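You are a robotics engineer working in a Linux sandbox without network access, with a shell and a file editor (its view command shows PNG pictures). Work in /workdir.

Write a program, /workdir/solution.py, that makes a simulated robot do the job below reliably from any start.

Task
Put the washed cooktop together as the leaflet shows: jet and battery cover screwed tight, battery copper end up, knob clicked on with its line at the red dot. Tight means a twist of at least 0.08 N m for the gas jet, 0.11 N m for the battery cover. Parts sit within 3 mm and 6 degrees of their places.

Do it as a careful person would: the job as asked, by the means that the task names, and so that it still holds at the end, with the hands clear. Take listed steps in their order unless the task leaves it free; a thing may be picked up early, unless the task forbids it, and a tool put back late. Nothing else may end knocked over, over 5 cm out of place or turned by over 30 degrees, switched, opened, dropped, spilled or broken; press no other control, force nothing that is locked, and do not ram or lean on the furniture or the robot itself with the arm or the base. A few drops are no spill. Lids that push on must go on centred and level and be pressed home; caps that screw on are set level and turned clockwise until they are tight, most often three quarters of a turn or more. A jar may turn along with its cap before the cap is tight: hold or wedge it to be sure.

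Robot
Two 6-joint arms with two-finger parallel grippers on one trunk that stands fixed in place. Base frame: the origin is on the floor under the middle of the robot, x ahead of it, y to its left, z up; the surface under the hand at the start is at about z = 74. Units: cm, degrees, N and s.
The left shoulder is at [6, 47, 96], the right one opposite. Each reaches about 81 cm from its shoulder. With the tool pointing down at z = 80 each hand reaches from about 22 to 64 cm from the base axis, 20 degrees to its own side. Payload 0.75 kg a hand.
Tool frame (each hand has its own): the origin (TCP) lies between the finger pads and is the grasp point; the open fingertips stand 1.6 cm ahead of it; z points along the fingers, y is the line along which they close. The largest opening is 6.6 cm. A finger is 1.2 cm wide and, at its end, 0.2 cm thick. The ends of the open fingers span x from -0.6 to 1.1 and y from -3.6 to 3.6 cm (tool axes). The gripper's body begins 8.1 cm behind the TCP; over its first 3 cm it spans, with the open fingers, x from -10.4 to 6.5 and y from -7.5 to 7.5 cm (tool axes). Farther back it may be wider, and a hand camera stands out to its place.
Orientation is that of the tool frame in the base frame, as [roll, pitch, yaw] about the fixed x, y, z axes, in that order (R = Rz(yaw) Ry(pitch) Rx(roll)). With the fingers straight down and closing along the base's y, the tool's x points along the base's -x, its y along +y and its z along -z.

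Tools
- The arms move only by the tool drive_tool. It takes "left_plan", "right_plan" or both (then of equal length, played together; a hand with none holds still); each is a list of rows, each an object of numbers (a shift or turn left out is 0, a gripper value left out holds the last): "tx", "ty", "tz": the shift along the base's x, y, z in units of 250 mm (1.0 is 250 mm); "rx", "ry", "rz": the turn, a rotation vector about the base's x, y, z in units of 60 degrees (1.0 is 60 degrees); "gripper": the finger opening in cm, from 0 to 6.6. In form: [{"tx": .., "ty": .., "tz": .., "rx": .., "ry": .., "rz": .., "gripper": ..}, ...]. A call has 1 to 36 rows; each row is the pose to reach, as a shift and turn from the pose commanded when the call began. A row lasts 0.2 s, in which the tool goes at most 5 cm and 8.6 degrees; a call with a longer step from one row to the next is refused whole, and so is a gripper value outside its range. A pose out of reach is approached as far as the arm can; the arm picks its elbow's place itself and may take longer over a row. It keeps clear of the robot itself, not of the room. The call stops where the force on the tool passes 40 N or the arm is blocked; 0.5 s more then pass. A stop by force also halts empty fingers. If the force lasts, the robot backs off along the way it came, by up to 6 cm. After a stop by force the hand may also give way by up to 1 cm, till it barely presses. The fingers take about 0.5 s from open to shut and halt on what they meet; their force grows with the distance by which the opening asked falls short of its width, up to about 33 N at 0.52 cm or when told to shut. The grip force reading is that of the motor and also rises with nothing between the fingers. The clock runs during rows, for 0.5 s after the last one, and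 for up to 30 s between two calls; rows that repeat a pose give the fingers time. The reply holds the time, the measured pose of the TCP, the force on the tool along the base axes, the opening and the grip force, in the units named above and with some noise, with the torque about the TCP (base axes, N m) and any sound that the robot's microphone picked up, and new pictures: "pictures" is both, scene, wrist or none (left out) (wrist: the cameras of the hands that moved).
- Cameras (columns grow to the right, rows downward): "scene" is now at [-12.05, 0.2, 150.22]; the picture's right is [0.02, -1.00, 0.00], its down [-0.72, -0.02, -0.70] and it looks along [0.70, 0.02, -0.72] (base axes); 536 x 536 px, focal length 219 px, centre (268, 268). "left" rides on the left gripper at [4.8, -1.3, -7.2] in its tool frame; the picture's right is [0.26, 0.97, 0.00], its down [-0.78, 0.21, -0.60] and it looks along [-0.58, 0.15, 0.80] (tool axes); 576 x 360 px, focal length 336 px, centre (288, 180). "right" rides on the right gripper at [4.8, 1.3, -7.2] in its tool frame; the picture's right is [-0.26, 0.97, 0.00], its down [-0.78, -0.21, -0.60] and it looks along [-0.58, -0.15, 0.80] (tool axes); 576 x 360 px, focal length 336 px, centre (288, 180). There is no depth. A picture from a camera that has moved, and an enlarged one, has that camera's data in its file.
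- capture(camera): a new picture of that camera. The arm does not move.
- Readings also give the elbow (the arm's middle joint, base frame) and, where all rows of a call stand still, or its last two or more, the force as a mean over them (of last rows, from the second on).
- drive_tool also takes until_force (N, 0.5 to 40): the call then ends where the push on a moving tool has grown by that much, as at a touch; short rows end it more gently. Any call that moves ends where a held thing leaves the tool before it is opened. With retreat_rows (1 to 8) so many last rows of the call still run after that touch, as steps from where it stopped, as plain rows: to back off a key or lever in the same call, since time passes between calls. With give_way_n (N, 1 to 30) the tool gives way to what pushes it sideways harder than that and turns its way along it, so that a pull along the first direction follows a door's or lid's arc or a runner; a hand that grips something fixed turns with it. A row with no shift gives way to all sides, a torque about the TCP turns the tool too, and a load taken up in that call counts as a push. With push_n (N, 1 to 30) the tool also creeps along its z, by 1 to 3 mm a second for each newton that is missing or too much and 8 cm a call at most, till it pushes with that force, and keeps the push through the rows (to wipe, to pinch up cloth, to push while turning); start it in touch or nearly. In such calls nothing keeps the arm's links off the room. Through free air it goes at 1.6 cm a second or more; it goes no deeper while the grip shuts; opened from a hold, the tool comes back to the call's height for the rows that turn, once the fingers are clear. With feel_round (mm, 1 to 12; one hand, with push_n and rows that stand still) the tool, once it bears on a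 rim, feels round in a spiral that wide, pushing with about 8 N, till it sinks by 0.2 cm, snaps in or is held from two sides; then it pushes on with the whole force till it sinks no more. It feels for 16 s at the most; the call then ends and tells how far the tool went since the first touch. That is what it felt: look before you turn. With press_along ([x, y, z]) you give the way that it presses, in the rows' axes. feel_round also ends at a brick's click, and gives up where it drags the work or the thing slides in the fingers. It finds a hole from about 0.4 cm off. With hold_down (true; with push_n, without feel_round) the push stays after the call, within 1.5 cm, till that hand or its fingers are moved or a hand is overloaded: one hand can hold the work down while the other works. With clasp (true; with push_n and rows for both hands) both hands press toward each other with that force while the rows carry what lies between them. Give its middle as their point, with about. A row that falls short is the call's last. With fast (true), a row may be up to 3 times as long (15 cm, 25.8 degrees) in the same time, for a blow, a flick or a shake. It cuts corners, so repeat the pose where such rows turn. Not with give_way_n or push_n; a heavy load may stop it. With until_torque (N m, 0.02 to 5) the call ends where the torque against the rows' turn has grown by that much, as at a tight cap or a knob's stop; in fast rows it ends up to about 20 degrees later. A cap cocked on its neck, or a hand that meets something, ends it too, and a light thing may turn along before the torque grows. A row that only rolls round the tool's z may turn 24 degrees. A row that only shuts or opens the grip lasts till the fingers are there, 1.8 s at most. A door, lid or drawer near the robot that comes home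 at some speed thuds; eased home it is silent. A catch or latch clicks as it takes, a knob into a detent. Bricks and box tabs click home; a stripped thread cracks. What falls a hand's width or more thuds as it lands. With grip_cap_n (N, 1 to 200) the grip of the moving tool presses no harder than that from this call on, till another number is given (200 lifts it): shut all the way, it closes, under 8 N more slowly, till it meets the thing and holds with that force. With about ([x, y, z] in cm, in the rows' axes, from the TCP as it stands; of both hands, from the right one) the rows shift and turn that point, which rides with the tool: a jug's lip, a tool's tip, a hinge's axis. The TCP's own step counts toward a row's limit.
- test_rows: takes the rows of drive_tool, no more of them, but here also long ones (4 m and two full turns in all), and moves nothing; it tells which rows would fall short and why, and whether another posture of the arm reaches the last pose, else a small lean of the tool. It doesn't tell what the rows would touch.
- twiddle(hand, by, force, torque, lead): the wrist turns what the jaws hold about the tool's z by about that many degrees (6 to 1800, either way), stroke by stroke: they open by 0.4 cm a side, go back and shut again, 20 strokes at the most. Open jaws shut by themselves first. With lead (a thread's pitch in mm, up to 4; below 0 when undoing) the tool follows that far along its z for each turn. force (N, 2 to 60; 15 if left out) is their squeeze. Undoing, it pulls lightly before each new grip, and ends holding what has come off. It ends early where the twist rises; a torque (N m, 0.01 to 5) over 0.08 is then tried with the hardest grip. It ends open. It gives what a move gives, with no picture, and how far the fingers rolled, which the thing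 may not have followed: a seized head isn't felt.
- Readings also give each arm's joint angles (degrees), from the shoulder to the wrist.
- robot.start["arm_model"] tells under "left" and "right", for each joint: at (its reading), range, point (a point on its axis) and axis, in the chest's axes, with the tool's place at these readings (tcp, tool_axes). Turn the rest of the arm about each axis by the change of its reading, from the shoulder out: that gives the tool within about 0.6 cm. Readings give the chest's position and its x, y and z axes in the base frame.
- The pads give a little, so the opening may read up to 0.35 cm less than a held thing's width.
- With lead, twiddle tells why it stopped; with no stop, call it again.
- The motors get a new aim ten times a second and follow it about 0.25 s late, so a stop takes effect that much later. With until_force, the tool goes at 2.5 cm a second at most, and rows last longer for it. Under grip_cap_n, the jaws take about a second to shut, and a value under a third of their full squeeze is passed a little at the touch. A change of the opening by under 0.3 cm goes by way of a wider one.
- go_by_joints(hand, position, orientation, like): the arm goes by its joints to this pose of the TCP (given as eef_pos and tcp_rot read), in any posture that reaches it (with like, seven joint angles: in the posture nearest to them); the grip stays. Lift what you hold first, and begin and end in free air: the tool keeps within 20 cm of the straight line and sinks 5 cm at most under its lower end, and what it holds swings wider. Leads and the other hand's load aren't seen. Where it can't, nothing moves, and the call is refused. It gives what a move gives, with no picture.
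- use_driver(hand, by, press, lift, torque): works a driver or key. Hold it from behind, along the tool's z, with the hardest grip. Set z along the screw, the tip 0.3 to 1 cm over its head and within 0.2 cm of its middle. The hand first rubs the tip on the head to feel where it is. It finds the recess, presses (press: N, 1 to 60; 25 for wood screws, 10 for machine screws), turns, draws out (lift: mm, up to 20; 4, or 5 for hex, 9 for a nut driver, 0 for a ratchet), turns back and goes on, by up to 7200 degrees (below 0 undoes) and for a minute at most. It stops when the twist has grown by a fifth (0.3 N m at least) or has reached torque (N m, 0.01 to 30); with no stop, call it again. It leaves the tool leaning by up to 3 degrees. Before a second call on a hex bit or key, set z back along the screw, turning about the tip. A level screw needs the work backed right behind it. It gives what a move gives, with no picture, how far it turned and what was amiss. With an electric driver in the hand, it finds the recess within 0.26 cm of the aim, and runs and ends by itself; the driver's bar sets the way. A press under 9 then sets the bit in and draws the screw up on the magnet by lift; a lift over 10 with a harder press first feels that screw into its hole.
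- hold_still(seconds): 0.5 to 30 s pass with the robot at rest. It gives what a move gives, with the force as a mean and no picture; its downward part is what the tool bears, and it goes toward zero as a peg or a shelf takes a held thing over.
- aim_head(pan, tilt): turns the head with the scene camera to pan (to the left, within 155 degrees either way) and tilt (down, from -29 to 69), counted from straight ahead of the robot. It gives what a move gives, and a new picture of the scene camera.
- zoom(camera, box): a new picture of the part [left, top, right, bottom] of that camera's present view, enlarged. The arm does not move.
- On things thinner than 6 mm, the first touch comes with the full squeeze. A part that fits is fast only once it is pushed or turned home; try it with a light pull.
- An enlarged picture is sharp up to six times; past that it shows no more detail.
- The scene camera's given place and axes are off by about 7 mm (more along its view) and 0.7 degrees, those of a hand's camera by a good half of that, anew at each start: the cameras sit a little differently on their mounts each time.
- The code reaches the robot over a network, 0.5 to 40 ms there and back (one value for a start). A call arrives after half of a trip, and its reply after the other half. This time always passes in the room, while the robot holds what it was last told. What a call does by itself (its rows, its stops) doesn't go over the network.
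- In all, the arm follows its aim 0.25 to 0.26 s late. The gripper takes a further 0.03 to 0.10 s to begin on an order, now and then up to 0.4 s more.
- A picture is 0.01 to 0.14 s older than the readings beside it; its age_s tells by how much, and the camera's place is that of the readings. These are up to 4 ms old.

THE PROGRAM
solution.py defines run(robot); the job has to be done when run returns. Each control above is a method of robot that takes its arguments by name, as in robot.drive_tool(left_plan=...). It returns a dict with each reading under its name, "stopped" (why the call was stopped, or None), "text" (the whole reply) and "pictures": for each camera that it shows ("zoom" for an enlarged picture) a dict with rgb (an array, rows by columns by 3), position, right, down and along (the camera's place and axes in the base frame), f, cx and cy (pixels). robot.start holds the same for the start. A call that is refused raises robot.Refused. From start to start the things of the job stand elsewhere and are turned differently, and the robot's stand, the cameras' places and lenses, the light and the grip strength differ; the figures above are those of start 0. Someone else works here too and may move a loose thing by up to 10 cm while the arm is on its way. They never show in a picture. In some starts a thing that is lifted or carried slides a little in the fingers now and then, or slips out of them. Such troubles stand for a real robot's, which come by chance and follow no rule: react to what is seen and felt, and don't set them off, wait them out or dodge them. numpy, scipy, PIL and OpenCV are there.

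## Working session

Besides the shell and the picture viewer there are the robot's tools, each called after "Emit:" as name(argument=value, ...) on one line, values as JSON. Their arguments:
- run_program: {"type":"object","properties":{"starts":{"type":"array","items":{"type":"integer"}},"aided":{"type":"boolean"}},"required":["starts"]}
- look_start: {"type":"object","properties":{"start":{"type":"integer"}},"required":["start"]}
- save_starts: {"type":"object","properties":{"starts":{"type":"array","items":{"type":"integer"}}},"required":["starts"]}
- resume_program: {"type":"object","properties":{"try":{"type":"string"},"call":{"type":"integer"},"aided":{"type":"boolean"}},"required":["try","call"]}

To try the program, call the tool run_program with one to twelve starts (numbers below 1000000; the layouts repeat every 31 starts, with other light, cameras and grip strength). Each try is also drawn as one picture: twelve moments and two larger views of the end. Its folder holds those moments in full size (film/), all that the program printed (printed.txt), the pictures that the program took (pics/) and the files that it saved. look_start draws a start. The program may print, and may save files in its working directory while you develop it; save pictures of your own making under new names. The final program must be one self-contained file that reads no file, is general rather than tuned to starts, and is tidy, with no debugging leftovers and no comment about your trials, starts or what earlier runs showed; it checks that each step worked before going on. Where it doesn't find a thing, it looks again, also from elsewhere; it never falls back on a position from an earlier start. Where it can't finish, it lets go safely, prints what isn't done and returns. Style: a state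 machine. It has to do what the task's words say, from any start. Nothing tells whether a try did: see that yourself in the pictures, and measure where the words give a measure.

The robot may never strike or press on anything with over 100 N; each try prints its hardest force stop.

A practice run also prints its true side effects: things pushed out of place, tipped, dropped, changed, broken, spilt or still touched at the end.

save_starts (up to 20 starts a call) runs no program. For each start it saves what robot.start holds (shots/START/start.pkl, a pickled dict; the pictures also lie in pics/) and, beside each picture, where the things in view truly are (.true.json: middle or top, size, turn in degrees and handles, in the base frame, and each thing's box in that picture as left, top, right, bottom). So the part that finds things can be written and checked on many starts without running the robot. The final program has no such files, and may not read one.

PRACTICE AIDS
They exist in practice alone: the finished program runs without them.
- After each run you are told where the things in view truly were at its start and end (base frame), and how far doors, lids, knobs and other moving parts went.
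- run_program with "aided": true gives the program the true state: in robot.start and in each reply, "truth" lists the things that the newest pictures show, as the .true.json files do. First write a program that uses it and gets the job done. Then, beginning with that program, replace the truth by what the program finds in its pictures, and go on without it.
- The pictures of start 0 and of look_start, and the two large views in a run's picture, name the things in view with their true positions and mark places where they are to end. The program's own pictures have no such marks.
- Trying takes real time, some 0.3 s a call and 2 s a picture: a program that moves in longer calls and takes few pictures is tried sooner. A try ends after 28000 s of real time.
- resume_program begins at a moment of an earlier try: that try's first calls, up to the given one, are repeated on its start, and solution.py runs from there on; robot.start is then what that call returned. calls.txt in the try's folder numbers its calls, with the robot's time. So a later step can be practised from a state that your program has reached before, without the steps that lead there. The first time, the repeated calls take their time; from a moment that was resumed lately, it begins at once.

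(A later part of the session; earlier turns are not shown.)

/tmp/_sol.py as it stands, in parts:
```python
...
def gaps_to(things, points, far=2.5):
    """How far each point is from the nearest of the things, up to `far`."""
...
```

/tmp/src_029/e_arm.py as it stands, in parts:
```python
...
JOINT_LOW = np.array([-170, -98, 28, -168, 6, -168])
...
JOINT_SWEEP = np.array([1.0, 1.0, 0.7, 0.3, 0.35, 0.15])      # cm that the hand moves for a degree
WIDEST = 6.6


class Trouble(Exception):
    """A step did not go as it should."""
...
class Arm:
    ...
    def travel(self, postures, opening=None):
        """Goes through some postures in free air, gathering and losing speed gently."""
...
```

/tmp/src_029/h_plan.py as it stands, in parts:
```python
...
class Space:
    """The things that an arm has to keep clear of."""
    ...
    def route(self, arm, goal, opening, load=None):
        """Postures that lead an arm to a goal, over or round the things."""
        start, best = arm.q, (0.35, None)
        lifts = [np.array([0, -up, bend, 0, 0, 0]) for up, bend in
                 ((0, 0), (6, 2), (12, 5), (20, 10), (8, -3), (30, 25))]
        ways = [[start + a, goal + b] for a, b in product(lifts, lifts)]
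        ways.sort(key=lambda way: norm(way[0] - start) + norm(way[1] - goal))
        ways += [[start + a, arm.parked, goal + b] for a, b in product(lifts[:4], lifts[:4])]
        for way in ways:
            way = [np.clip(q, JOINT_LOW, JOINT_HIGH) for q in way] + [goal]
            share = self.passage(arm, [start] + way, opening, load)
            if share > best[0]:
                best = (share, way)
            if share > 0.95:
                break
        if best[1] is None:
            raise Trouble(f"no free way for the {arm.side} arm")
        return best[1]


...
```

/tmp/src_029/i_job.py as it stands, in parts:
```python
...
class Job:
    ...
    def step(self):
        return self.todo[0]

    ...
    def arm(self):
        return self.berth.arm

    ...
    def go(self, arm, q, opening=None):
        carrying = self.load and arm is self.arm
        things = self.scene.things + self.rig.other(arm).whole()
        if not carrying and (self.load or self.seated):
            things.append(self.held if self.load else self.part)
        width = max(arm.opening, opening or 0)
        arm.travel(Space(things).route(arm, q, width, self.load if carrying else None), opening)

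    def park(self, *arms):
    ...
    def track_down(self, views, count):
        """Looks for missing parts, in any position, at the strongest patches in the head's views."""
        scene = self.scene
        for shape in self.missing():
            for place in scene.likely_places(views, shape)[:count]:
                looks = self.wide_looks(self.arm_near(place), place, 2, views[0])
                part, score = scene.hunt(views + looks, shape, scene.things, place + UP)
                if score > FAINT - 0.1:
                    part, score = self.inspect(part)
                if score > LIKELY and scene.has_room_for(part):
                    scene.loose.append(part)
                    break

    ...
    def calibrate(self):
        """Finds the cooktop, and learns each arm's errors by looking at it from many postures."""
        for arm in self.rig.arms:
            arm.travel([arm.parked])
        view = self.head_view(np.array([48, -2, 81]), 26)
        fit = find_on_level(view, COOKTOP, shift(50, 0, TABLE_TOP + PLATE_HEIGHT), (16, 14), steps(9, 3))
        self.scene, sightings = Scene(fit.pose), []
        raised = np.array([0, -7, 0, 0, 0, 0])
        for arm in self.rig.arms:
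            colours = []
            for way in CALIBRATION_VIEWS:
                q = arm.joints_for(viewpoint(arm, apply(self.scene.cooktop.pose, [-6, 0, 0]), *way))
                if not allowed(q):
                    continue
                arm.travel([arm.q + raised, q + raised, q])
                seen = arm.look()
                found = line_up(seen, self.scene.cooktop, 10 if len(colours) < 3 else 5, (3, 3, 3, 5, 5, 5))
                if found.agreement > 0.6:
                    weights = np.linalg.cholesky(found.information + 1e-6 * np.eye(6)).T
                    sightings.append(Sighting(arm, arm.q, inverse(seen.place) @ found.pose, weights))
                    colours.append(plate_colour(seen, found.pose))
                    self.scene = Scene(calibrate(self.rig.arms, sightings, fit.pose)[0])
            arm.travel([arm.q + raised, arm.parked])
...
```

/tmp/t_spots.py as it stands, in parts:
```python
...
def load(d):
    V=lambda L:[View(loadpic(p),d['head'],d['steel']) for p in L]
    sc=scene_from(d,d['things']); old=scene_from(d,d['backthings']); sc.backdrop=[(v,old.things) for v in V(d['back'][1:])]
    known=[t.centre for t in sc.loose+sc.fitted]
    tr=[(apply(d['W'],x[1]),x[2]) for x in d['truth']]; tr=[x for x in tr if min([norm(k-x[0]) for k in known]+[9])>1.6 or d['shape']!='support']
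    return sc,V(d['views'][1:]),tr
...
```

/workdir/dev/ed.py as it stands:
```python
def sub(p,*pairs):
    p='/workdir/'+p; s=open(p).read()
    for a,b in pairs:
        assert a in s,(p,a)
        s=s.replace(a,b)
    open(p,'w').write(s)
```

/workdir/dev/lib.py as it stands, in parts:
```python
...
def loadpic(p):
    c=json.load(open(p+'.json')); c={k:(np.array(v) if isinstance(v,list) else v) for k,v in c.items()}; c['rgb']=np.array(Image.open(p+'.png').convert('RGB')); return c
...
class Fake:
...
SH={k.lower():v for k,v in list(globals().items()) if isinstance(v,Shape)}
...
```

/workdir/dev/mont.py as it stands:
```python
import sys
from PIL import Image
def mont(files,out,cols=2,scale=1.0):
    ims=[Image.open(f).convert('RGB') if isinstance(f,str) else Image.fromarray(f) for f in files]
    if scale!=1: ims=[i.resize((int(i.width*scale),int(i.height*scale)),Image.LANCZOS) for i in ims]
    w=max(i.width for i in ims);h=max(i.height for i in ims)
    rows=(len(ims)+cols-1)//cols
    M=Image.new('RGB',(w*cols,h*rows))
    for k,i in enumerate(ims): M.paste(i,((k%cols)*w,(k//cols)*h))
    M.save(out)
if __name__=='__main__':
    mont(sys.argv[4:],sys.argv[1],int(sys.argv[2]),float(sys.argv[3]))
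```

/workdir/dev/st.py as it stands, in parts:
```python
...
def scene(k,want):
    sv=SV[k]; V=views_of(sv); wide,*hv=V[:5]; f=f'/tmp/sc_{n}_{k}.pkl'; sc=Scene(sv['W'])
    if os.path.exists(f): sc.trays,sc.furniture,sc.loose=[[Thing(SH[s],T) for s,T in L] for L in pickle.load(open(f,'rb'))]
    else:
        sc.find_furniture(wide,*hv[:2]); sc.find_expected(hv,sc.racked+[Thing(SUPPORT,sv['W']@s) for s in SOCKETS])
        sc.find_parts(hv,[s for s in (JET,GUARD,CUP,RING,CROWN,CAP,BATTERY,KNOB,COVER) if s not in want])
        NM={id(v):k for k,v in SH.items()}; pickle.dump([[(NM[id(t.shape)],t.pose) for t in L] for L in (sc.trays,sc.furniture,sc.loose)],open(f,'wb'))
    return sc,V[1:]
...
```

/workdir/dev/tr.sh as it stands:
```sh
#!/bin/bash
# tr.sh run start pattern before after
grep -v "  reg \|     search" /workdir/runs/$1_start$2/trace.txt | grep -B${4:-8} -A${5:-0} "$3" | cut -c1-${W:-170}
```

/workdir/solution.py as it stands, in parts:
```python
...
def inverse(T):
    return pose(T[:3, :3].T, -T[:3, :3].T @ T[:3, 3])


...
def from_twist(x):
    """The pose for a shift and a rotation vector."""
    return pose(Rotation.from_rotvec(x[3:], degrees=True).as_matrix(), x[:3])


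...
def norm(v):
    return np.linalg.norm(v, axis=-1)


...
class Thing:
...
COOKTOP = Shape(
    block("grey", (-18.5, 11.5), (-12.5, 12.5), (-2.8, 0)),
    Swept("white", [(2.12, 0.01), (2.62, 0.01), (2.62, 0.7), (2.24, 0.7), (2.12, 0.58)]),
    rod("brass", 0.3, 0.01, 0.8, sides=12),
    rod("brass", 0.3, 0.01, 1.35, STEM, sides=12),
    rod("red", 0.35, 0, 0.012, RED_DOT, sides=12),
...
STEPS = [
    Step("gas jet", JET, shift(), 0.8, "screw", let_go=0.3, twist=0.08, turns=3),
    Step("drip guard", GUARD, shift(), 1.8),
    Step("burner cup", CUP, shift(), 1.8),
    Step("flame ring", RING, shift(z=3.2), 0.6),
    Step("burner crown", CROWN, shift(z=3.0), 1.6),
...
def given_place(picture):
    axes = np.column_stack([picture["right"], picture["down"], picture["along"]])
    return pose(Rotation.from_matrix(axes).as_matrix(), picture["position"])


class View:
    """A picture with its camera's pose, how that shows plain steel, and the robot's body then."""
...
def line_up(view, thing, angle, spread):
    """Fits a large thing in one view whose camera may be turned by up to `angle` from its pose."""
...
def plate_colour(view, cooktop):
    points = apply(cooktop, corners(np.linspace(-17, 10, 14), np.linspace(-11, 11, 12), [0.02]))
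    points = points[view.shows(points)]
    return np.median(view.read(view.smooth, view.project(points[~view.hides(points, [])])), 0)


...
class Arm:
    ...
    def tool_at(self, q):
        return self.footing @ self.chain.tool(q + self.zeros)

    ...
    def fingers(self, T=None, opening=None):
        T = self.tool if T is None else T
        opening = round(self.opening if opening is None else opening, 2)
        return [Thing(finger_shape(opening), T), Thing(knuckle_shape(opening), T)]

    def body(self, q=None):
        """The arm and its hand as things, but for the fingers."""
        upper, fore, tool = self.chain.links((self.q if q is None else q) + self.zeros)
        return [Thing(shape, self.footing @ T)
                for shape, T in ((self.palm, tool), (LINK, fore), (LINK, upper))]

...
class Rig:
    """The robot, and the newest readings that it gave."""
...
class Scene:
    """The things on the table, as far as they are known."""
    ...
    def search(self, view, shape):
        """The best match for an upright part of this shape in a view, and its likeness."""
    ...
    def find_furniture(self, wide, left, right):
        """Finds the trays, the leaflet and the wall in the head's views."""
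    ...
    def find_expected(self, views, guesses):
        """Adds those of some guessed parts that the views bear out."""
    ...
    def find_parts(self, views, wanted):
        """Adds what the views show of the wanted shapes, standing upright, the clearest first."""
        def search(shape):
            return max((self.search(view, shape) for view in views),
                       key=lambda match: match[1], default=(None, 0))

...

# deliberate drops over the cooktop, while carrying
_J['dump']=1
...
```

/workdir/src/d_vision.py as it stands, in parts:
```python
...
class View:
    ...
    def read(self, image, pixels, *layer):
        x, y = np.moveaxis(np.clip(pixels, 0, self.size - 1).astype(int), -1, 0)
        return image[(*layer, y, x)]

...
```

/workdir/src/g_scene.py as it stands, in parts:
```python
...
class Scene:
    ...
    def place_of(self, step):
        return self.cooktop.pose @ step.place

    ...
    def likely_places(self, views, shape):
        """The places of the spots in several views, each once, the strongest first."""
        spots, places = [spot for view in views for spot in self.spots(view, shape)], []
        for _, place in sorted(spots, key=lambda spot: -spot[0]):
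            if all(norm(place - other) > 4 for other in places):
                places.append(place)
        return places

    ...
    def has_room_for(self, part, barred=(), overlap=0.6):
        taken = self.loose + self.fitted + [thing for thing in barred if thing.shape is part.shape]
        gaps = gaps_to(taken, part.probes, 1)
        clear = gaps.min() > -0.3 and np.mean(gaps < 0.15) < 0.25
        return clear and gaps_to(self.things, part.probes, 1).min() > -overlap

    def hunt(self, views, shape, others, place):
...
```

```bash
cd /workdir; cat dev/lib.py dev/ed.py dev/lint.py dev/drops_replay.py
```

```text
import glob,sys,pickle,json,time
sys.path.insert(0,'/workdir/dev')
_src=''.join(open(f).read() for f in sorted(glob.glob('/workdir/src/*.py')))
open('/tmp/_sol.py','w').write(_src)
exec(compile(_src,'/tmp/_sol.py','exec'))
from mont import mont
from PIL import Image
np.set_printoptions(precision=2,suppress=True,linewidth=200)
def loadpic(p):
    c=json.load(open(p+'.json')); c={k:(np.array(v) if isinstance(v,list) else v) for k,v in c.items()}; c['rgb']=np.array(Image.open(p+'.png').convert('RGB')); return c
def draw(view,things,others=(),scale=1,gamma=.7,cols=((0,255,0),(255,0,255),(0,255,255)),n=250):
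    im=(255*(np.clip(view.rgb,0,255)/255.)**gamma).astype(np.uint8)
    if scale!=1: im=cv2.resize(im,None,fx=scale,fy=scale,interpolation=cv2.INTER_CUBIC)
    for i,t in enumerate(things):
        P,_=outline(view,t,[o for o in list(things)+list(others) if o is not t and o.shape is not t.shape],n)
        for p in view.project(P)*scale: im[int(p[1]),int(p[0])]=cols[i%len(cols)]; im[int(p[1])-1,int(p[0])]=cols[i%len(cols)]
    return im
class Fake:
    Refused=RuntimeError
    def __init__(s,n): s.start=pickle.load(open(f'/workdir/shots/{n}/start.pkl','rb'))
SH={k.lower():v for k,v in list(globals().items()) if isinstance(v,Shape)}
def dump(f):
    D=pickle.load(open(glob.glob(f)[0],'rb')); D['v']=[View(p,p['place'],p['steel']) for p in D['views']]; S=SH[D['shape']]
    D['g']=[Thing(S,T) for T in D['guesses']]; D['t']=Thing(S,D['found']); D['o']=[Thing(SH[n],T) for n,T in D['things']]
    for v,p in zip(D['v'],D['views']):
        v.body=[]
        for side,T,o,b in p.get('hands',D['hands']):
            v.body+=[Thing(finger_shape(round(o,2)),T),Thing(knuckle_shape(round(o,2)),T)]
            if 'hands' in p: v.body+=[Thing(palm_shape(-1 if side=='left' else 1),b[0]),Thing(LINK,b[1]),Thing(LINK,b[2])]
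    return D
def crop(v,things,others,c,r,size=400,gamma=.6):
    p=v.project(c); h=r/v.pixel_size(c); k=size/(2*h); M=np.array([[k,0,size/2-k*(p[0]-.5)],[0,k,size/2-k*(p[1]-.5)]])
    im=cv2.warpAffine((255*(np.clip(v.rgb,0,255)/255.)**gamma).astype(np.uint8),M,(size,size),flags=cv2.INTER_CUBIC)
    for i,t in enumerate(things):
        P,_=outline(v,t,[o for o in list(things)+list(others) if o is not t],70)
        for u in (v.project(P)-p)*k+size/2: cv2.circle(im,(int(u[0]),int(u[1])),1,((0,255,0),(255,0,255),(0,255,255))[i%3],-1)
    return im
def sub(p,*pairs):
    p='/workdir/'+p; s=open(p).read()
    for a,b in pairs:
        assert a in s,(p,a)
        s=s.replace(a,b)
    open(p,'w').write(s)
import ast,builtins,sys
src=open('/workdir/solution.py').read(); t=ast.parse(src)
defined=set(dir(builtins))|{'__name__'}
for n in ast.walk(t):
    if isinstance(n,(ast.FunctionDef,ast.ClassDef)): defined.add(n.name)
    if isinstance(n,ast.Name) and isinstance(n.ctx,ast.Store): defined.add(n.id)
    if isinstance(n,ast.arg): defined.add(n.arg)
    if isinstance(n,ast.alias): defined.add((n.asname or n.name).split('.')[0])
    if isinstance(n,ast.ExceptHandler): defined.add(n.name)
used={n.id for n in ast.walk(t) if isinstance(n,ast.Name) and isinstance(n.ctx,ast.Load)}
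attrs={n.attr for n in ast.walk(t) if isinstance(n,ast.Attribute) and isinstance(n.ctx,ast.Load)}
print('undefined',used-defined)
funcs={n.name for n in ast.walk(t) if isinstance(n,(ast.FunctionDef,ast.ClassDef))}
top={x.id for n in t.body if isinstance(n,ast.Assign) for tg in n.targets for x in ast.walk(tg) if isinstance(x,ast.Name)}
print('unused',sorted(x for x in (funcs|top)-used-attrs if not x.startswith('_')))
sattr={n.attr for n in ast.walk(t) if isinstance(n,ast.Attribute) and isinstance(n.ctx,ast.Store)}|funcs|{n.target.id for n in ast.walk(t) if isinstance(n,ast.AnnAssign)}
print('self attrs missing',{n.attr for n in ast.walk(t) if isinstance(n,ast.Attribute) and isinstance(n.value,ast.Name) and n.value.id in('self','arm','berth','scene','step')}-sattr)
# head views of the first survey after each test drop -> /tmp/dr.pkl
exec(open('/workdir/dev/lib.py').read())
import os,ast
NAME={'gas':'jet','drip':'guard','burner cup':'cup','flame':'ring','burner crown':'crown','burner cap':'cap','pan':'support','battery cover':'cover','battery':'battery','knob':'knob'}
out=[]
for d in sorted(glob.glob('/workdir/runs/%s_start*'%sys.argv[1])):
    names=sorted([f[:-5] for f in os.listdir(d+'/pics') if f.endswith('.json') and 'true' not in f and not f.startswith('000')],key=lambda s:int(s.split('_')[0]))
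    times=[float(l.split()[1]) for l in open(d+'/calls.txt') if l.split()[-1] in('zoom','capture')]
    assert len(times)==len(names),(len(times),len(names))
    L=open(d+'/trace.txt').read().split('\n')
    W=from_twist(np.array(re.search(r'W \[(.*)\]',[l for l in L if ' W [' in l][0])[1].split(),float))
    p=loadpic(f'{d}/pics/{names[0]}'); hv=View(p,given_place(p)); f=line_up(hv,Thing(COOKTOP,W),2.5,np.ones(6)); head=W@inverse(f.pose)@hv.place; hs=plate_colour(hv,f.pose)
    def heads(t,skip):
        k=[i for i,x in enumerate(times) if x>=t-.01 and 'zoom' in names[i] and json.load(open(f'{d}/pics/{names[i]}.json'))['position'][2]>140][skip:skip+7]
        return [f'{d}/pics/{names[i]}' for i in k]
    t0=float([l for l in L if ' SURVEY ' in l][0].split()[0]); back=heads(t0,1)
    first=dump(sorted(glob.glob(d+'/o*_closer_*.pkl'))[0]); gave=False
    for i,l in enumerate(L):
        m=re.search(r'snap (o\d+_(pick)_\w+).jpg',l)
        if m: last=m[1]
        gave|='GAVE UP' in l
        if ' DROP ' in l:
            t=float(l.split()[0]); tr=[x for x in L[i:] if ' TRUTH ' in x][0]; T=ast.literal_eval(tr[tr.index('['):])
            D=dump(f'{d}/{last}.pkl'); name=l.split('DROP ')[1].split(' at')[0]
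            out.append(dict(run=os.path.basename(d),t=t,name=name,shape=D['shape'],W=D['W'],head=head,steel=hs,views=heads(t,2),back=back,backthings=first['things']+[(first['shape'],first['found'])],things=D['things'],truth=[x for x in T if name[:9] in x[0] or name=='knob' and 'knob' in x[0]],clean=not gave))
pickle.dump(out,open('/tmp/dr.pkl','wb')); print(len(out))
```

```bash
cd /workdir; grep -h "TROUBLE" runs/02[6-9]_*/trace.txt 2>/dev/null | sed 's/^ *[0-9.]* //' | sed 's/pan support [0-9]/pan support/' | sort | uniq -c | sort -rn; echo; grep -c "no free way" runs/02[3-9]_*/trace.txt | grep -v ":0"; echo; cat runs/028_*/printed.txt | head -80
```

```text
    128 TROUBLE test drop
     49 TROUBLE the pan support is not to be seen
     47 TROUBLE there is no way to take hold of the pan support
     46 TROUBLE the burner crown is not to be seen
     41 TROUBLE the burner cap is not to be seen
     39 TROUBLE the flame ring is not to be seen
     30 TROUBLE the pan support is not where it was
     15 TROUBLE the knob is not to be seen
     12 TROUBLE the burner cup is not to be seen
     10 TROUBLE the pan support has shifted in the hand
      9 TROUBLE the pan support does not go in
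      8 TROUBLE there is no way to take hold of the knob
      8 TROUBLE there is no way to take hold of the gas jet
      8 TROUBLE there is no way to take hold of the burner cap
      8 TROUBLE the knob does not go in
      8 TROUBLE the gas jet is not to be seen
      8 TROUBLE the burner cup does not go in
      7 TROUBLE the battery cover is not where it was
      6 TROUBLE there is no place to put the burner cap down
      5 TROUBLE the burner cap is not where it was
      5 TROUBLE no free way for the right arm
      4 TROUBLE the burner cup is not where it was
      3 TROUBLE the pan support does not sit right
      3 TROUBLE the left arm was stopped: stopped in row 8 (left hand): the held thing left the tool; the commanded pose is now the measured one
      3 TROUBLE the burner cap does not sit right
      2 TROUBLE the knob is not where it was
      2 TROUBLE the gas jet is not where it was
      2 TROUBLE the drip guard has shifted in the hand
      2 TROUBLE the burner crown does not sit right
      1 TROUBLE the right arm was stopped: stopped in row 9 (right hand): the held thing left the tool; the commanded pose is now the measured one
      1 TROUBLE the right arm was stopped: stopped in row 8 (right hand): the held thing left the tool; the commanded pose is now the measured one
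      1 TROUBLE the right arm was stopped: stopped in row 11 (right hand): the held thing left the tool; the commanded pose is now the measured one
      1 TROUBLE the right arm was stopped: stopped in row 1 (right hand): the held thing left the tool; the commanded pose is now the measured one
      1 TROUBLE the left arm was stopped: stopped in row 4 (left hand): the held thing left the tool; the commanded pose is now the measured one
      1 TROUBLE the left arm was stopped: stopped in row 4 (left hand): the force on the tool passed its limit at 40 N (the readings are from after the stop); the commanded pose is now the measured one
      1 TROUBLE the left arm was stopped: stopped in row 3 (left hand): the force on the tool passed its limit at 40 N (the readings are from after the stop); the commanded pose is now the measured one
      1 TROUBLE the left arm was stopped: stopped in row 2 (left hand): the force on the tool passed its limit at 41 N (the readings are from after the stop); the commanded pose is now the measured one
      1 TROUBLE the drip guard does not go in
      1 TROUBLE the burner crown does not go in

runs/029_start4/trace.txt:1
runs/029_start9/trace.txt:4

align: the drip guard has shifted in the hand
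pick: the left arm was stopped: stopped in row 8 (left hand): the held thing left the tool; the commanded pose is now the measured one
hand_over: the right arm was stopped: stopped in row 1 (right hand): the held thing left the tool; the commanded pose is now the measured one
align: the drip guard has shifted in the hand
pick: the left arm was stopped: stopped in row 8 (left hand): the held thing left the tool; the commanded pose is now the measured one
insert: the drip guard does not go in
insert: the pan support 1 does not go in
pick: the gas jet is not where it was
pick: the gas jet is not where it was
```

```bash
cd /workdir; dev/tr.sh 029 4 "no free way" 14 6; echo ======; dev/tr.sh 029 9 "no free way" 14 4 | tail -50
```

```text
4801.7   snap o126_align_support.jpg score 0.59 moved [ 0.29  0.02  0.1   0.12 -1.9   0.12] at [52.58 -1.39 88.08] tilt 2.42
4801.7   misplacement [0.54 3.18 2.43]
4810.7   settle right [-0.31  0.24 -0.18 -0.52 -0.3  -0.14] dt 9.0
4810.7   snap o127_align_support.jpg score 0.27 moved [ 0.01  0.05  0.04  0.47 -0.45  1.02] at [51.86 -1.04 87.33] tilt 0.76
4810.7   snap o128_align_support.jpg score 0.49 moved [  7.63   0.16  -0.35   1.18 -59.95   0.81] at [52.54 -0.99 87.28] tilt 12.27
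4810.7   misplacement [ 1.2   2.87 12.27]
4817.5   settle right [-0.02 -0.09 -0.04 -0.43  0.11  0.29] dt 6.8
4817.5   snap o129_align_support.jpg score 0.41 moved [ 0.13  0.02  0.23  0.01 -1.65  1.54] at [52.22 -1.41 87.63] tilt 1.6
4817.5   snap o130_align_support.jpg score 0.53 moved [  7.26   0.25  -0.59   2.   -56.66   0.72] at [52.7  -1.32 87.44] tilt 8.58
4817.5   misplacement [1.08 2.83 8.62]
4817.5 TROUBLE the pan support 1 has shifted in the hand
4817.5 RECOVER pan support 1
4820.9 CARRY pan support 1
4820.9 HAND_OVER pan support 1
4825.8 TROUBLE no free way for the right arm
4825.8 RECOVER pan support 1
4828.0 PUT_DOWN pan support 1
4834.8   snap o131_put_down_support.jpg score 0.62 moved [-0.08 -0.05  0.05 -1.09  0.22 -0.3 ] at [ 56.24 -52.94  81.43] tilt 1.51
4837.2    push [-0.07 -0.02 -0.5   0.15  0.3  -0.  ] h -5.61 F [-2  0  3] lag [0.8  0.45]
4838.2    push [ 0.04  0.03 -0.3  -0.27  0.02  0.11] h -5.95 F [3 1 2] lag [0.88 0.22]
4839.1    push [ 0.06 -0.   -0.3  -0.34  0.08  0.  ] h -6.24 F [-2  0  2] lag [0.85 0.28]
======
3943.6    circle 0.15 h 2.77
3947.1    circle 0.25 h 2.6
3948.1    push [ 0.18 -0.28 -0.3   0.09 -0.2  -1.12] h 2.58 F [-5 -5 18] lag [1.52 0.65]
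3949.0    push [ 0.15 -0.24 -0.2  -0.38 -0.22 -0.5 ] h 2.57 F [-2  2 20] lag [1.61 0.76]
3949.9    push [ 0.11 -0.25 -0.2  -0.55 -0.15 -0.39] h 2.59 F [-5 -4 18] lag [1.75 0.75]
3953.5    circle 0.35 h -1.38
3953.5   advance left -1.48 dt 16.2
3953.5 CHECK pan support 1
3955.5   grip right 2.1 -> 2.12 0.0 
3957.5   snap o122_check_support.jpg score 0.15 moved [-0.27 -0.31 -0.45  0.42 -0.88 -1.84] at [56.35 -2.46 83.26] tilt 2.83
3963.2   snap o123_check_support.jpg score 0.16 moved [-0.39 -0.61 -0.68 -1.91  0.86 -1.53] at [56.36 -2.6  83.08] tilt 5.61
3963.2 TROUBLE the pan support 1 does not sit right
3963.2 RECOVER pan support 1
3963.2 FINISH pan support 1
3968.2 TROUBLE no free way for the right arm
3968.2 RECOVER pan support 1
3968.2 FINISH pan support 1
3968.2 TROUBLE no free way for the right arm
3968.2 RECOVER pan support 1
3968.2 FINISH pan support 1
3968.2 TROUBLE no free way for the right arm
3968.2 RECOVER pan support 1
3968.2 FINISH pan support 1
3968.2 TROUBLE no free way for the right arm
```

```bash
cd /workdir; cat > /tmp/e1.py <<'EOF'
exec(open('/workdir/dev/ed.py').read())
sub('src/g_scene.py',('''        taken = self.loose + self.fitted + [thing for thing in barred if thing.shape is part.shape]
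        gaps = gaps_to(taken, part.probes, 1)
        clear = gaps.min() > -0.3 and np.mean(gaps < 0.15) < 0.25
        return clear and gaps_to(self.things, part.probes, 1).min() > -overlap
''','''        """Whether a sighting is sunk in nothing, and is not one of a known or a barred part."""
        twins = [thing for thing in [*self.fitted, *barred] if thing.shape is part.shape]
        known, fitted, any_thing = (gaps_to(things, part.probes, 1)
                                    for things in (self.loose + twins, self.fitted, self.things))
        clear = min(known.min(), fitted.min()) > -0.3 and any_thing.min() > -overlap
        return clear and np.mean(known < 0.15) < 0.25
'''))
sub('src/i_job.py',('''            for place in scene.likely_places(views, shape)[:count]:
''','''            places = scene.likely_places(views, shape)[:count]
            if self.troubles and shape is self.step.shape:
                places.append(scene.place_of(self.step)[:3, 3])
            for place in places:
'''),('''        arm.travel(Space(things).route(arm, q, width, self.load if carrying else None), opening)
''','''        way = Space(things).route(arm, q, width, self.load if carrying else None)
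        if not way:
            arm.travel([np.maximum(arm.q + RAISED, JOINT_LOW)])
            raise Trouble(f"no free way for the {arm.side} arm")
        arm.travel(way, opening)
'''),('''        raised = np.array([0, -7, 0, 0, 0, 0])
''',''),('+ raised','+ RAISED'))
sub('src/h_plan.py',('''        if best[1] is None:
            raise Trouble(f"no free way for the {arm.side} arm")
        return best[1]
''','''        return best[1]
'''),('''over or round the things."""''','''over or round the things, or None."""'''))
sub('src/e_arm.py',('WIDEST = 6.6\n','RAISED = np.array([0, -7, 0, 0, 0, 0])                        # lifts the hand clear of the work\nWIDEST = 6.6\n'))
EOF
python3 /tmp/e1.py; ls runs/028_start114 | head; ls runs/028_start114/pics | head -60; head -30 runs/028_start114/trace.txt | cut -c1-250
```

```text
calls.txt
film
film.png
o001_closer_jet.jpg
o001_closer_jet.pkl
o002_pick_jet.jpg
o002_pick_jet.pkl
o003_align_jet.jpg
o003_align_jet.pkl
o004_check_jet.jpg
000_left.json
000_left.png
000_right.json
000_right.png
000_scene.json
000_scene.png
004_zoom.json
004_zoom.png
007_left.json
007_left.png
010_left.json
010_left.png
013_left.json
013_left.png
017_left.json
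017_left.png
020_left.json
020_left.png
024_left.json
024_left.png
026_left.json
026_left.png
029_left.json
029_left.png
032_left.json
032_left.png
036_right.json
036_right.png
039_right.json
039_right.png
042_right.json
042_right.png
046_right.json
046_right.png
049_right.json
049_right.png
053_right.json
053_right.png
056_right.json
056_right.png
058_right.json
058_right.png
061_right.json
061_right.png
064_zoom.json
064_zoom.png
065_zoom.json
065_zoom.png
066_zoom.json
066_zoom.png
067_zoom.json
067_zoom.png
068_zoom.json
068_zoom.png
069_zoom.json
069_zoom.png
070_zoom.json
070_zoom.png
073_zoom.json
073_zoom.png
   0.0 CALIBRATE gas jet
 140.6   W [43.91 -1.17 80.8   0.    0.    0.37]
 140.6   cpu 30.3
 140.6 SURVEY gas jet
 140.6      search guard 0.64 [50.06 37.25 75.25]
 140.6      search cup 0.66 [37.86 22.47 76.3 ]
 140.6      search cup 0.39 [38.5  22.74 76.3 ]
 140.6      search battery 0.61 [ 39.09 -45.17  76.9 ]
 140.6      search battery 0.63 [ 39.09 -45.16  76.9 ]
 140.6      search cover 0.72 [28.64 33.21 75.7 ]
 140.6      search cover 0.5 [ 51.7  -36.79  75.7 ]
 140.6      search cover 0.46 [ 51.75 -36.76  75.7 ]
 140.6      search ring 0.67 [53.31 20.3  75.1 ]
 140.6      search ring 0.66 [53.29 20.3  75.1 ]
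 140.6      search cap 0.49 [28.61 33.2  75.42]
 140.6      search cap 0.75 [ 48.81 -51.2   74.9 ]
 140.6      search cap 0.75 [ 48.8  -51.19  74.9 ]
 140.6      search knob 0.68 [ 52.53 -36.65  75.8 ]
 140.6      search knob 0.68 [ 52.52 -36.63  75.8 ]
 140.6      search jet 0.41 [30.08 21.97 75.42]
 140.6      search jet 0.68 [ 68.74 -40.47  75.02]
 140.6      search jet 0.68 [ 68.73 -40.46  75.02]
 140.6      search jet 0.38 [29.9  22.44 75.42]
 140.6      search crown 0.75 [28.94 21.71 75.9 ]
 140.6      search crown 0.71 [28.95 21.71 75.9 ]
 140.6   sought ['jet', 'guard', 'cup', 'ring', 'crown', 'cap', 'battery', 'knob', 'cover'] () got ['guard', 'cap', 'crown', 'cover', 'jet', 'knob', 'ring', 'cup', 'battery'] cpu 30.91
 140.6   found [('support', [28.6, -25.0, 78.6], 0), ('support', [34.6, -24.9, 78.6], 0), ('support', [40.6, -24.9, 78.6], 0), ('support', [28.7, -38.0, 78.6], 0), ('support', [34.7, -38.0, 78.6], 0), ('guard', [50.1, 37.2, 75.3], 0), ('cap', [48.8, 
 140.6   cpu 33.89
 140.6 CHOOSE gas jet
 179.2   snap o001_closer_jet.jpg score 0.7 moved [ 0.06  0.12 -0.    0.05  0.45 -0.  ] at [ 68.79 -40.35  75.02] tilt 0.46
```

```bash
cd /workdir; cat > dev/survey_replay.py <<'EOF'
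# first head survey of saved runs with the present src, against what the run's trace found
exec(open('/workdir/dev/lib.py').read())
import os,ast
NM={id(v):k for k,v in SH.items()}
for d in sys.argv[1:]:
    names=sorted([f[:-5] for f in os.listdir(d+'/pics') if f.endswith('.json') and 'true' not in f and not f.startswith('000')],key=lambda s:int(s.split('_')[0]))
    L=open(d+'/trace.txt').read().split('\n')
    W=from_twist(np.array(re.search(r'W \[(.*)\]',[l for l in L if ' W [' in l][0])[1].split(),float))
    p=loadpic(f'{d}/pics/{names[0]}'); hv=View(p,given_place(p)); f=line_up(hv,Thing(COOKTOP,W),2.5,np.ones(6)); head=W@inverse(f.pose)@hv.place; hs=plate_colour(hv,f.pose)
    Z=[n for n in names[1:] if 'zoom' in n][:9]
    Z=[z for z in Z if json.load(open(f'{d}/pics/{z}.json'))['position'][2]>140]
    if 'TRUTH' in open(d+'/solution.py').read() and '__P__' not in '' and 'over the cooktop' in open(d+'/solution.py').read(): Z=Z[1:]
    rig=Rig(Fake(0)); body=[b for a in rig.arms for b in a.fingers(a.tool_at(a.parked),6.6)+a.body(a.parked)]
    wide,*views=[View(loadpic(f'{d}/pics/{z}'),head,hs,body) for z in Z[:5]]
    t=time.process_time(); sc=Scene(W); sc.find_furniture(wide,*views[:2]); sc.find_expected(views,sc.racked)
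    want=[s.shape for s in STEPS]
    for p in sc.loose: want.remove(p.shape)
    sc.find_parts(views[:4],want)
    line=[l for l in L if '  found ' in l][0]; old=ast.literal_eval(line[line.index('['):line.index(' missing')])
    first=[l for l in L if '  sought ' in l][0]; got=ast.literal_eval(first[first.index('got ')+4:first.index(' cpu')])
    new=[(NM[id(p.shape)],p.centre) for p in sc.loose]
    lost=[(n,c,'(old head had it)' if n in got or n=='support' else '') for n,c,_ in old if not any(m==n and norm(np.array(c)-e)<1 for m,e in new)]
    extra=[(m,e) for m,e in new if not any(m==n and norm(np.array(c)-e)<1 for n,c,_ in old)]
    print(os.path.basename(d),len(new),'lost',lost,'extra',extra,'%.0fs'%(time.process_time()-t),flush=True)
EOF
export OMP_NUM_THREADS=1 OPENBLAS_NUM_THREADS=1
(python3 dev/survey_replay.py runs/028_* > /tmp/sr1.txt 2>&1 &) ; timeout 570 python3 dev/survey_replay.py runs/029_* runs/027_start{3,5,7,12} > /tmp/sr2.txt 2>&1; sleep 5; cat /tmp/sr1.txt /tmp/sr2.txt
```

```text
028_start114 14 lost [] extra [] 25s
028_start115 14 lost [] extra [] 24s
028_start116 14 lost [] extra [] 22s
028_start117 13 lost [('knob', [45.7, -29.7, 75.8], '')] extra [] 21s
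028_start118 14 lost [] extra [] 23s
028_start119 14 lost [] extra [] 23s
028_start120 14 lost [] extra [] 23s
028_start121 13 lost [('battery', [50.4, -43.9, 76.9], '')] extra [] 23s
028_start122 13 lost [('cover', [41.7, 49.3, 75.3], '')] extra [] 20s
028_start123 12 lost [('knob', [59.9, -31.3, 75.8], ''), ('cap', [70.0, -27.4, 75.0], '')] extra [] 22s
028_start124 14 lost [] extra [] 23s
028_start125 14 lost [] extra [] 22s
029_start0 13 lost [('battery', [40.5, -43.8, 76.9], '')] extra [] 27s
029_start11 13 lost [('battery', [48.4, -48.3, 76.9], '')] extra [] 22s
029_start14 14 lost [] extra [] 21s
029_start2 14 lost [] extra [] 21s
029_start4 14 lost [] extra [] 23s
029_start6 14 lost [] extra [] 23s
029_start8 14 lost [] extra [] 23s
029_start9 14 lost [] extra [] 22s
027_start3 14 lost [] extra [] 22s
027_start5 14 lost [] extra [] 22s
027_start7 14 lost [] extra [] 21s
027_start12 14 lost [] extra [] 20s
```

```bash
cd /workdir; cp -r src /tmp/src_pre_tidy; awk 'length>100 {print FILENAME":"FNR": "length": "$0}' src/*.py; python3 -m black --version; python3 -m pyflakes --version; python3 -m pycodestyle --version
```

```text
src/b_shapes.py:20: 101:         self.faces = np.concatenate([np.stack(f, -1).reshape(-1, 3) for f in ((a, b, c), (a, c, d))])
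src/b_shapes.py:92: 106:         shares = self.areas / np.array([self.areas[self.colours == c].sum() for c in self.colours]) ** 0.4
src/c_models.py:27: 101: CROWN = Shape(Swept("brass", [(0.6, 0), (1.15, 0), (1.15, 0.8), (1.7, 0.8), (1.7, 3.0), (0.6, 3.0)]))
src/c_models.py:39: 102: COVER = Shape(Swept("dark", [(0, 2.25), (1.12, 2.25), (1.12, 0), (1.48, 0), (1.48, 2.46), (1.34, 2.6),
src/c_models.py:128: 101:     Step("battery cover", COVER, WELL @ shift(z=0.1), 2.2, "screw", let_go=0.4, twist=0.11, turns=2),
src/d_vision.py:52: 103:         self.place, self.body = move @ self.place, [thing.at(move @ thing.pose) for thing in self.body]
src/d_vision.py:171: 101:     """Points on the thing's surface that the view shows, their colours, and the share not hidden."""
src/d_vision.py:245: 104:                 fits += len(coloured) ** 0.5 * view.read(view.colour_maps, pixels, layer).mean(1, float)
src/d_vision.py:274: 101:         results.append((thing, np.sqrt(fit.agreement * likeness(views, thing, others, step / 2)[0])))
src/d_vision.py:280: 108:     near, far = (snap(views, [thing], others, limits, spread, frame, FINE) for limits in ((0, 0, 0), reach))
src/d_vision.py:300: 104:     """Corrects a view's pose by a known thing that it shows round a point; tells how well that went."""
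src/e_arm.py:42: 105:         drop = np.arctan2(norm(wrist[:2]), wrist[2]) - np.arctan2(b * np.sin(bend), a + b * np.cos(bend))
src/e_arm.py:45: 102:         rest = np.arctan2(M[1, 2], M[0, 2]), np.arccos(min(M[2, 2], 1)), np.arctan2(M[2, 1], -M[2, 0])
src/e_arm.py:134: 101:         rows = [{key: float(value / scale[key]) for key, value in zip(scale, row)} for row in shifts]
src/e_arm.py:206: 102:         """Makes a small shift and turn of a frame that rides on the tool, and a stride of the arm."""
src/e_arm.py:233: 104:         """Takes a frame that rides on the tool along a line to its goal, or till it bears on something.
src/e_arm.py:251: 104:                     step = 0.2 if short > 0.15 else min(left + 0.03, 0.5 if left - mouth > 1.5 else 0.3)
src/e_arm.py:262: 103:                             for part in np.linspace(0, angle, int(abs(angle) / 5) + 2)[1:]], **options)
src/g_scene.py:13: 101:     """The shape in one of its rests, with its middle over a place, at every heading that matters."""
src/g_scene.py:28: 102:     return [twin.at(twin.pose @ turn(2, angle)) for twin in (part, upended(part)) for angle in angles]
src/g_scene.py:37: 103:     """How well each pixel goes with a shape's colours, and where other things could account for it."""
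src/g_scene.py:55: 101:             total, count = total + telling * np.log(view.read(patch, pixels) + 0.05), count + telling
src/g_scene.py:72: 112:             cells = (places[:, None] + (probes - shape.centre) @ axes.transpose(0, 2, 1) - self.low) / self.cell
src/g_scene.py:81: 101:                 return [Thing(shape, pose(axes[k], places[k]) @ shift(*-shape.centre)) for k in best]
src/g_scene.py:139: 101:         """Level places with room for a part, on one side of the cooktop or on it, the best first."""
src/g_scene.py:155: 102:         """The strength and the place of the patches of a shape's colour that nothing accounts for."""
src/g_scene.py:164: 105:         patch = (patch - 0.85 * usual).clip(0) * ~taken * ((x > -23.5) & (x < 40) & (y > -62) & (y < 68))
src/g_scene.py:216: 101:                   for part, _ in rough for twin in lookalikes(part)[1:] if doubt(twin, others) < 0.5]
src/g_scene.py:258: 108:             fit = find_on_level(view, shape, on_table @ shift(-4, y), (12, 10), steps(15, 2.5), self.things)
src/g_scene.py:260: 101:         fit = find_on_level(wide, LEAFLET, on_table @ shift(24), (14, 14), steps(24, 2), self.things)
src/g_scene.py:262: 107:         fit = find_on_level(wide, TABLE_EDGE, on_table @ shift(15, -66), (0, 12), steps(9, 1), self.things)
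src/g_scene.py:274: 104:             others = self.things + [other for other in guesses if norm(other.centre - guess.centre) > 2]
src/g_scene.py:276: 113:                 part, score = max((snap([view], [guess], others, (0.4, 0.4, 0), (.3, .3, .01, 1, 1, 2), step=0.3)
src/h_plan.py:92: 105:               Pinch(shift(z=4.2) @ ACROSS, 1.56, 0.9, 0.3), Pinch(shift(z=3.1) @ ACROSS, 1.56, 0.8, 0.2),
src/h_plan.py:135: 101:         if all(part.gap(Thing(body, tool), 1) > need for body, need in zip(bodies, (0.1, 0.3, 0.5))):
src/h_plan.py:174: 101:     """The berths in reach for a hold on a part that also rises from its place, the easiest first."""
src/h_plan.py:229: 102:     strokes = sorted([berth for berth in strokes if berth.stroke >= 30], key=lambda berth: berth.cost)
src/h_plan.py:258: 103:     if any(giving.gap(body, 1.5) < need for body, need in zip(hand_bodies(taker, b, (0, 1.5)), needs)):
src/h_plan.py:260: 102:     facing = Rotation.align_vectors([[0, taker.arm.outward, 0]], [a[:3, 2] - b[:3, 2]])[0].as_matrix()
src/h_plan.py:262: 109:     places = [pose(at=MEETING_POINT) @ turn(1, angle) @ pose(facing) @ middle for angle in range(0, 360, 15)]
src/h_plan.py:267: 110:     pair = [replace(berth, tool=place @ T, away=-(place @ T)[:3, 2]) for berth, T in ((giver, a), (taker, b))]
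src/h_plan.py:281: 102:                    and norm(difference(other.hold.tool, berth.hold.tool)[3:]) < 15 for other in kept):
src/h_plan.py:301: 106:         return (screwing_berth if step.fastening == "screw" else best_berth)(candidates, self.space, rise)
src/h_plan.py:310: 104:         found = [self.placing(arm, hold) for arm in self.rig.arms for hold in holds_on(self.step.shape)]
src/h_plan.py:325: 101:         """The best meeting in which the other arm takes the part, by default in an ending's hold."""
src/h_plan.py:342: 101:         """The first of two meetings that bring the part back to the giver's arm in a better hold."""
src/h_plan.py:344: 106:         takers = [Berth(other, hold, 0, None, hold.pinch.cost) for hold in holds_on(self.step.shape)[::7]]
src/h_plan.py:352: 101:         """A free place for a held part, and the berth there; if `useful`, one with a direct pick."""
src/h_plan.py:355: 110:         for spot, rest in product(self.scene.free_spots(shape, arm.outward), firm if useful else shape.rests):
src/h_plan.py:376: 103:                     cost = pick.cost + PUT_DOWN + self.putting_down(pick.arm, pick.hold, taken=part)[0]
src/i_job.py:35: 104:         swung = [part.at(pinch @ turn(1, angle) @ inverse(pinch) @ part.pose) for angle in steps(48, 6)]
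src/i_job.py:53: 109: HEAD_VIEWS = [(5, 0, 70), (-4, 34, 28), (-7, -35, 24), (14, -34, 24), (0, 0, 26), (20, 36, 24), (-4, 58, 24)]
src/i_job.py:61: 102:         self.stops = 0                          # strokes that the twist has stopped since it ran free
src/i_job.py:71: 101:         """The torque at which the next stroke is to stop; it sinks while the fingers slip sooner."""
src/i_job.py:230: 102:         stopped = arm.swing(axis, -self.berth.stroke, pushing=first, until_torque=self.screwing.limit)
src/i_job.py:247: 105:         return self.rig.look("scene", self.head_lens, lambda: self.head, self.head_steel, target, radius)
src/i_job.py:255: 103:         q = vantage(arm, thing, self.scene.without(thing), views, (19, 25, 31) if radius else (32, 38))
src/i_job.py:283: 101:         """Looks for missing parts, in any position, at the strongest patches in the head's views."""
src/i_job.py:299: 104:         """Views of a part by both hands, set right by the cooktop; the free one moves `count` times."""
src/i_job.py:321: 101:         self.berth = replace(self.berth, hold=replace(self.berth.hold, tool=inverse(self.load.pose)))
src/i_job.py:324: 102:         """How far the part that was let go is from its place: sideways, upwards and by what angle."""
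src/i_job.py:327: 101:         part, score = snap(self.second_looks(left, looks), [left, left.at(place)], self.scene.things,
src/i_job.py:348: 105:         fit = find_on_level(view, COOKTOP, shift(50, 0, TABLE_TOP + PLATE_HEIGHT), (16, 14), steps(9, 3))
src/i_job.py:358: 108:                 found = line_up(seen, self.scene.cooktop, 10 if len(colours) < 3 else 5, (3, 3, 3, 5, 5, 5))
src/i_job.py:361: 101:                     sightings.append(Sighting(arm, arm.q, inverse(seen.place) @ found.pose, weights))
src/i_job.py:404: 101:         part = min(parts, key=lambda part: self.planner.fetching(part)[0]) if parts[1:] else parts[0]
src/i_job.py:422: 101:         seen, score = confirm([arm.look()], part, self.scene.without(part), (0.6, 0.6, 0), JUST_SEEN)
src/i_job.py:495: 101:             if not allowed(q) or self.planner.space.room(self.arm, q, self.berth.hold.opening) < 0.4:
src/i_job.py:510: 101:         return {None: State.CHECK, "click": State.CLICK, "screw": State.START_THREAD}[step.fastening]
python3.13: No module named black
python3.13: No module named pyflakes
python3.13: No module named pycodestyle
```

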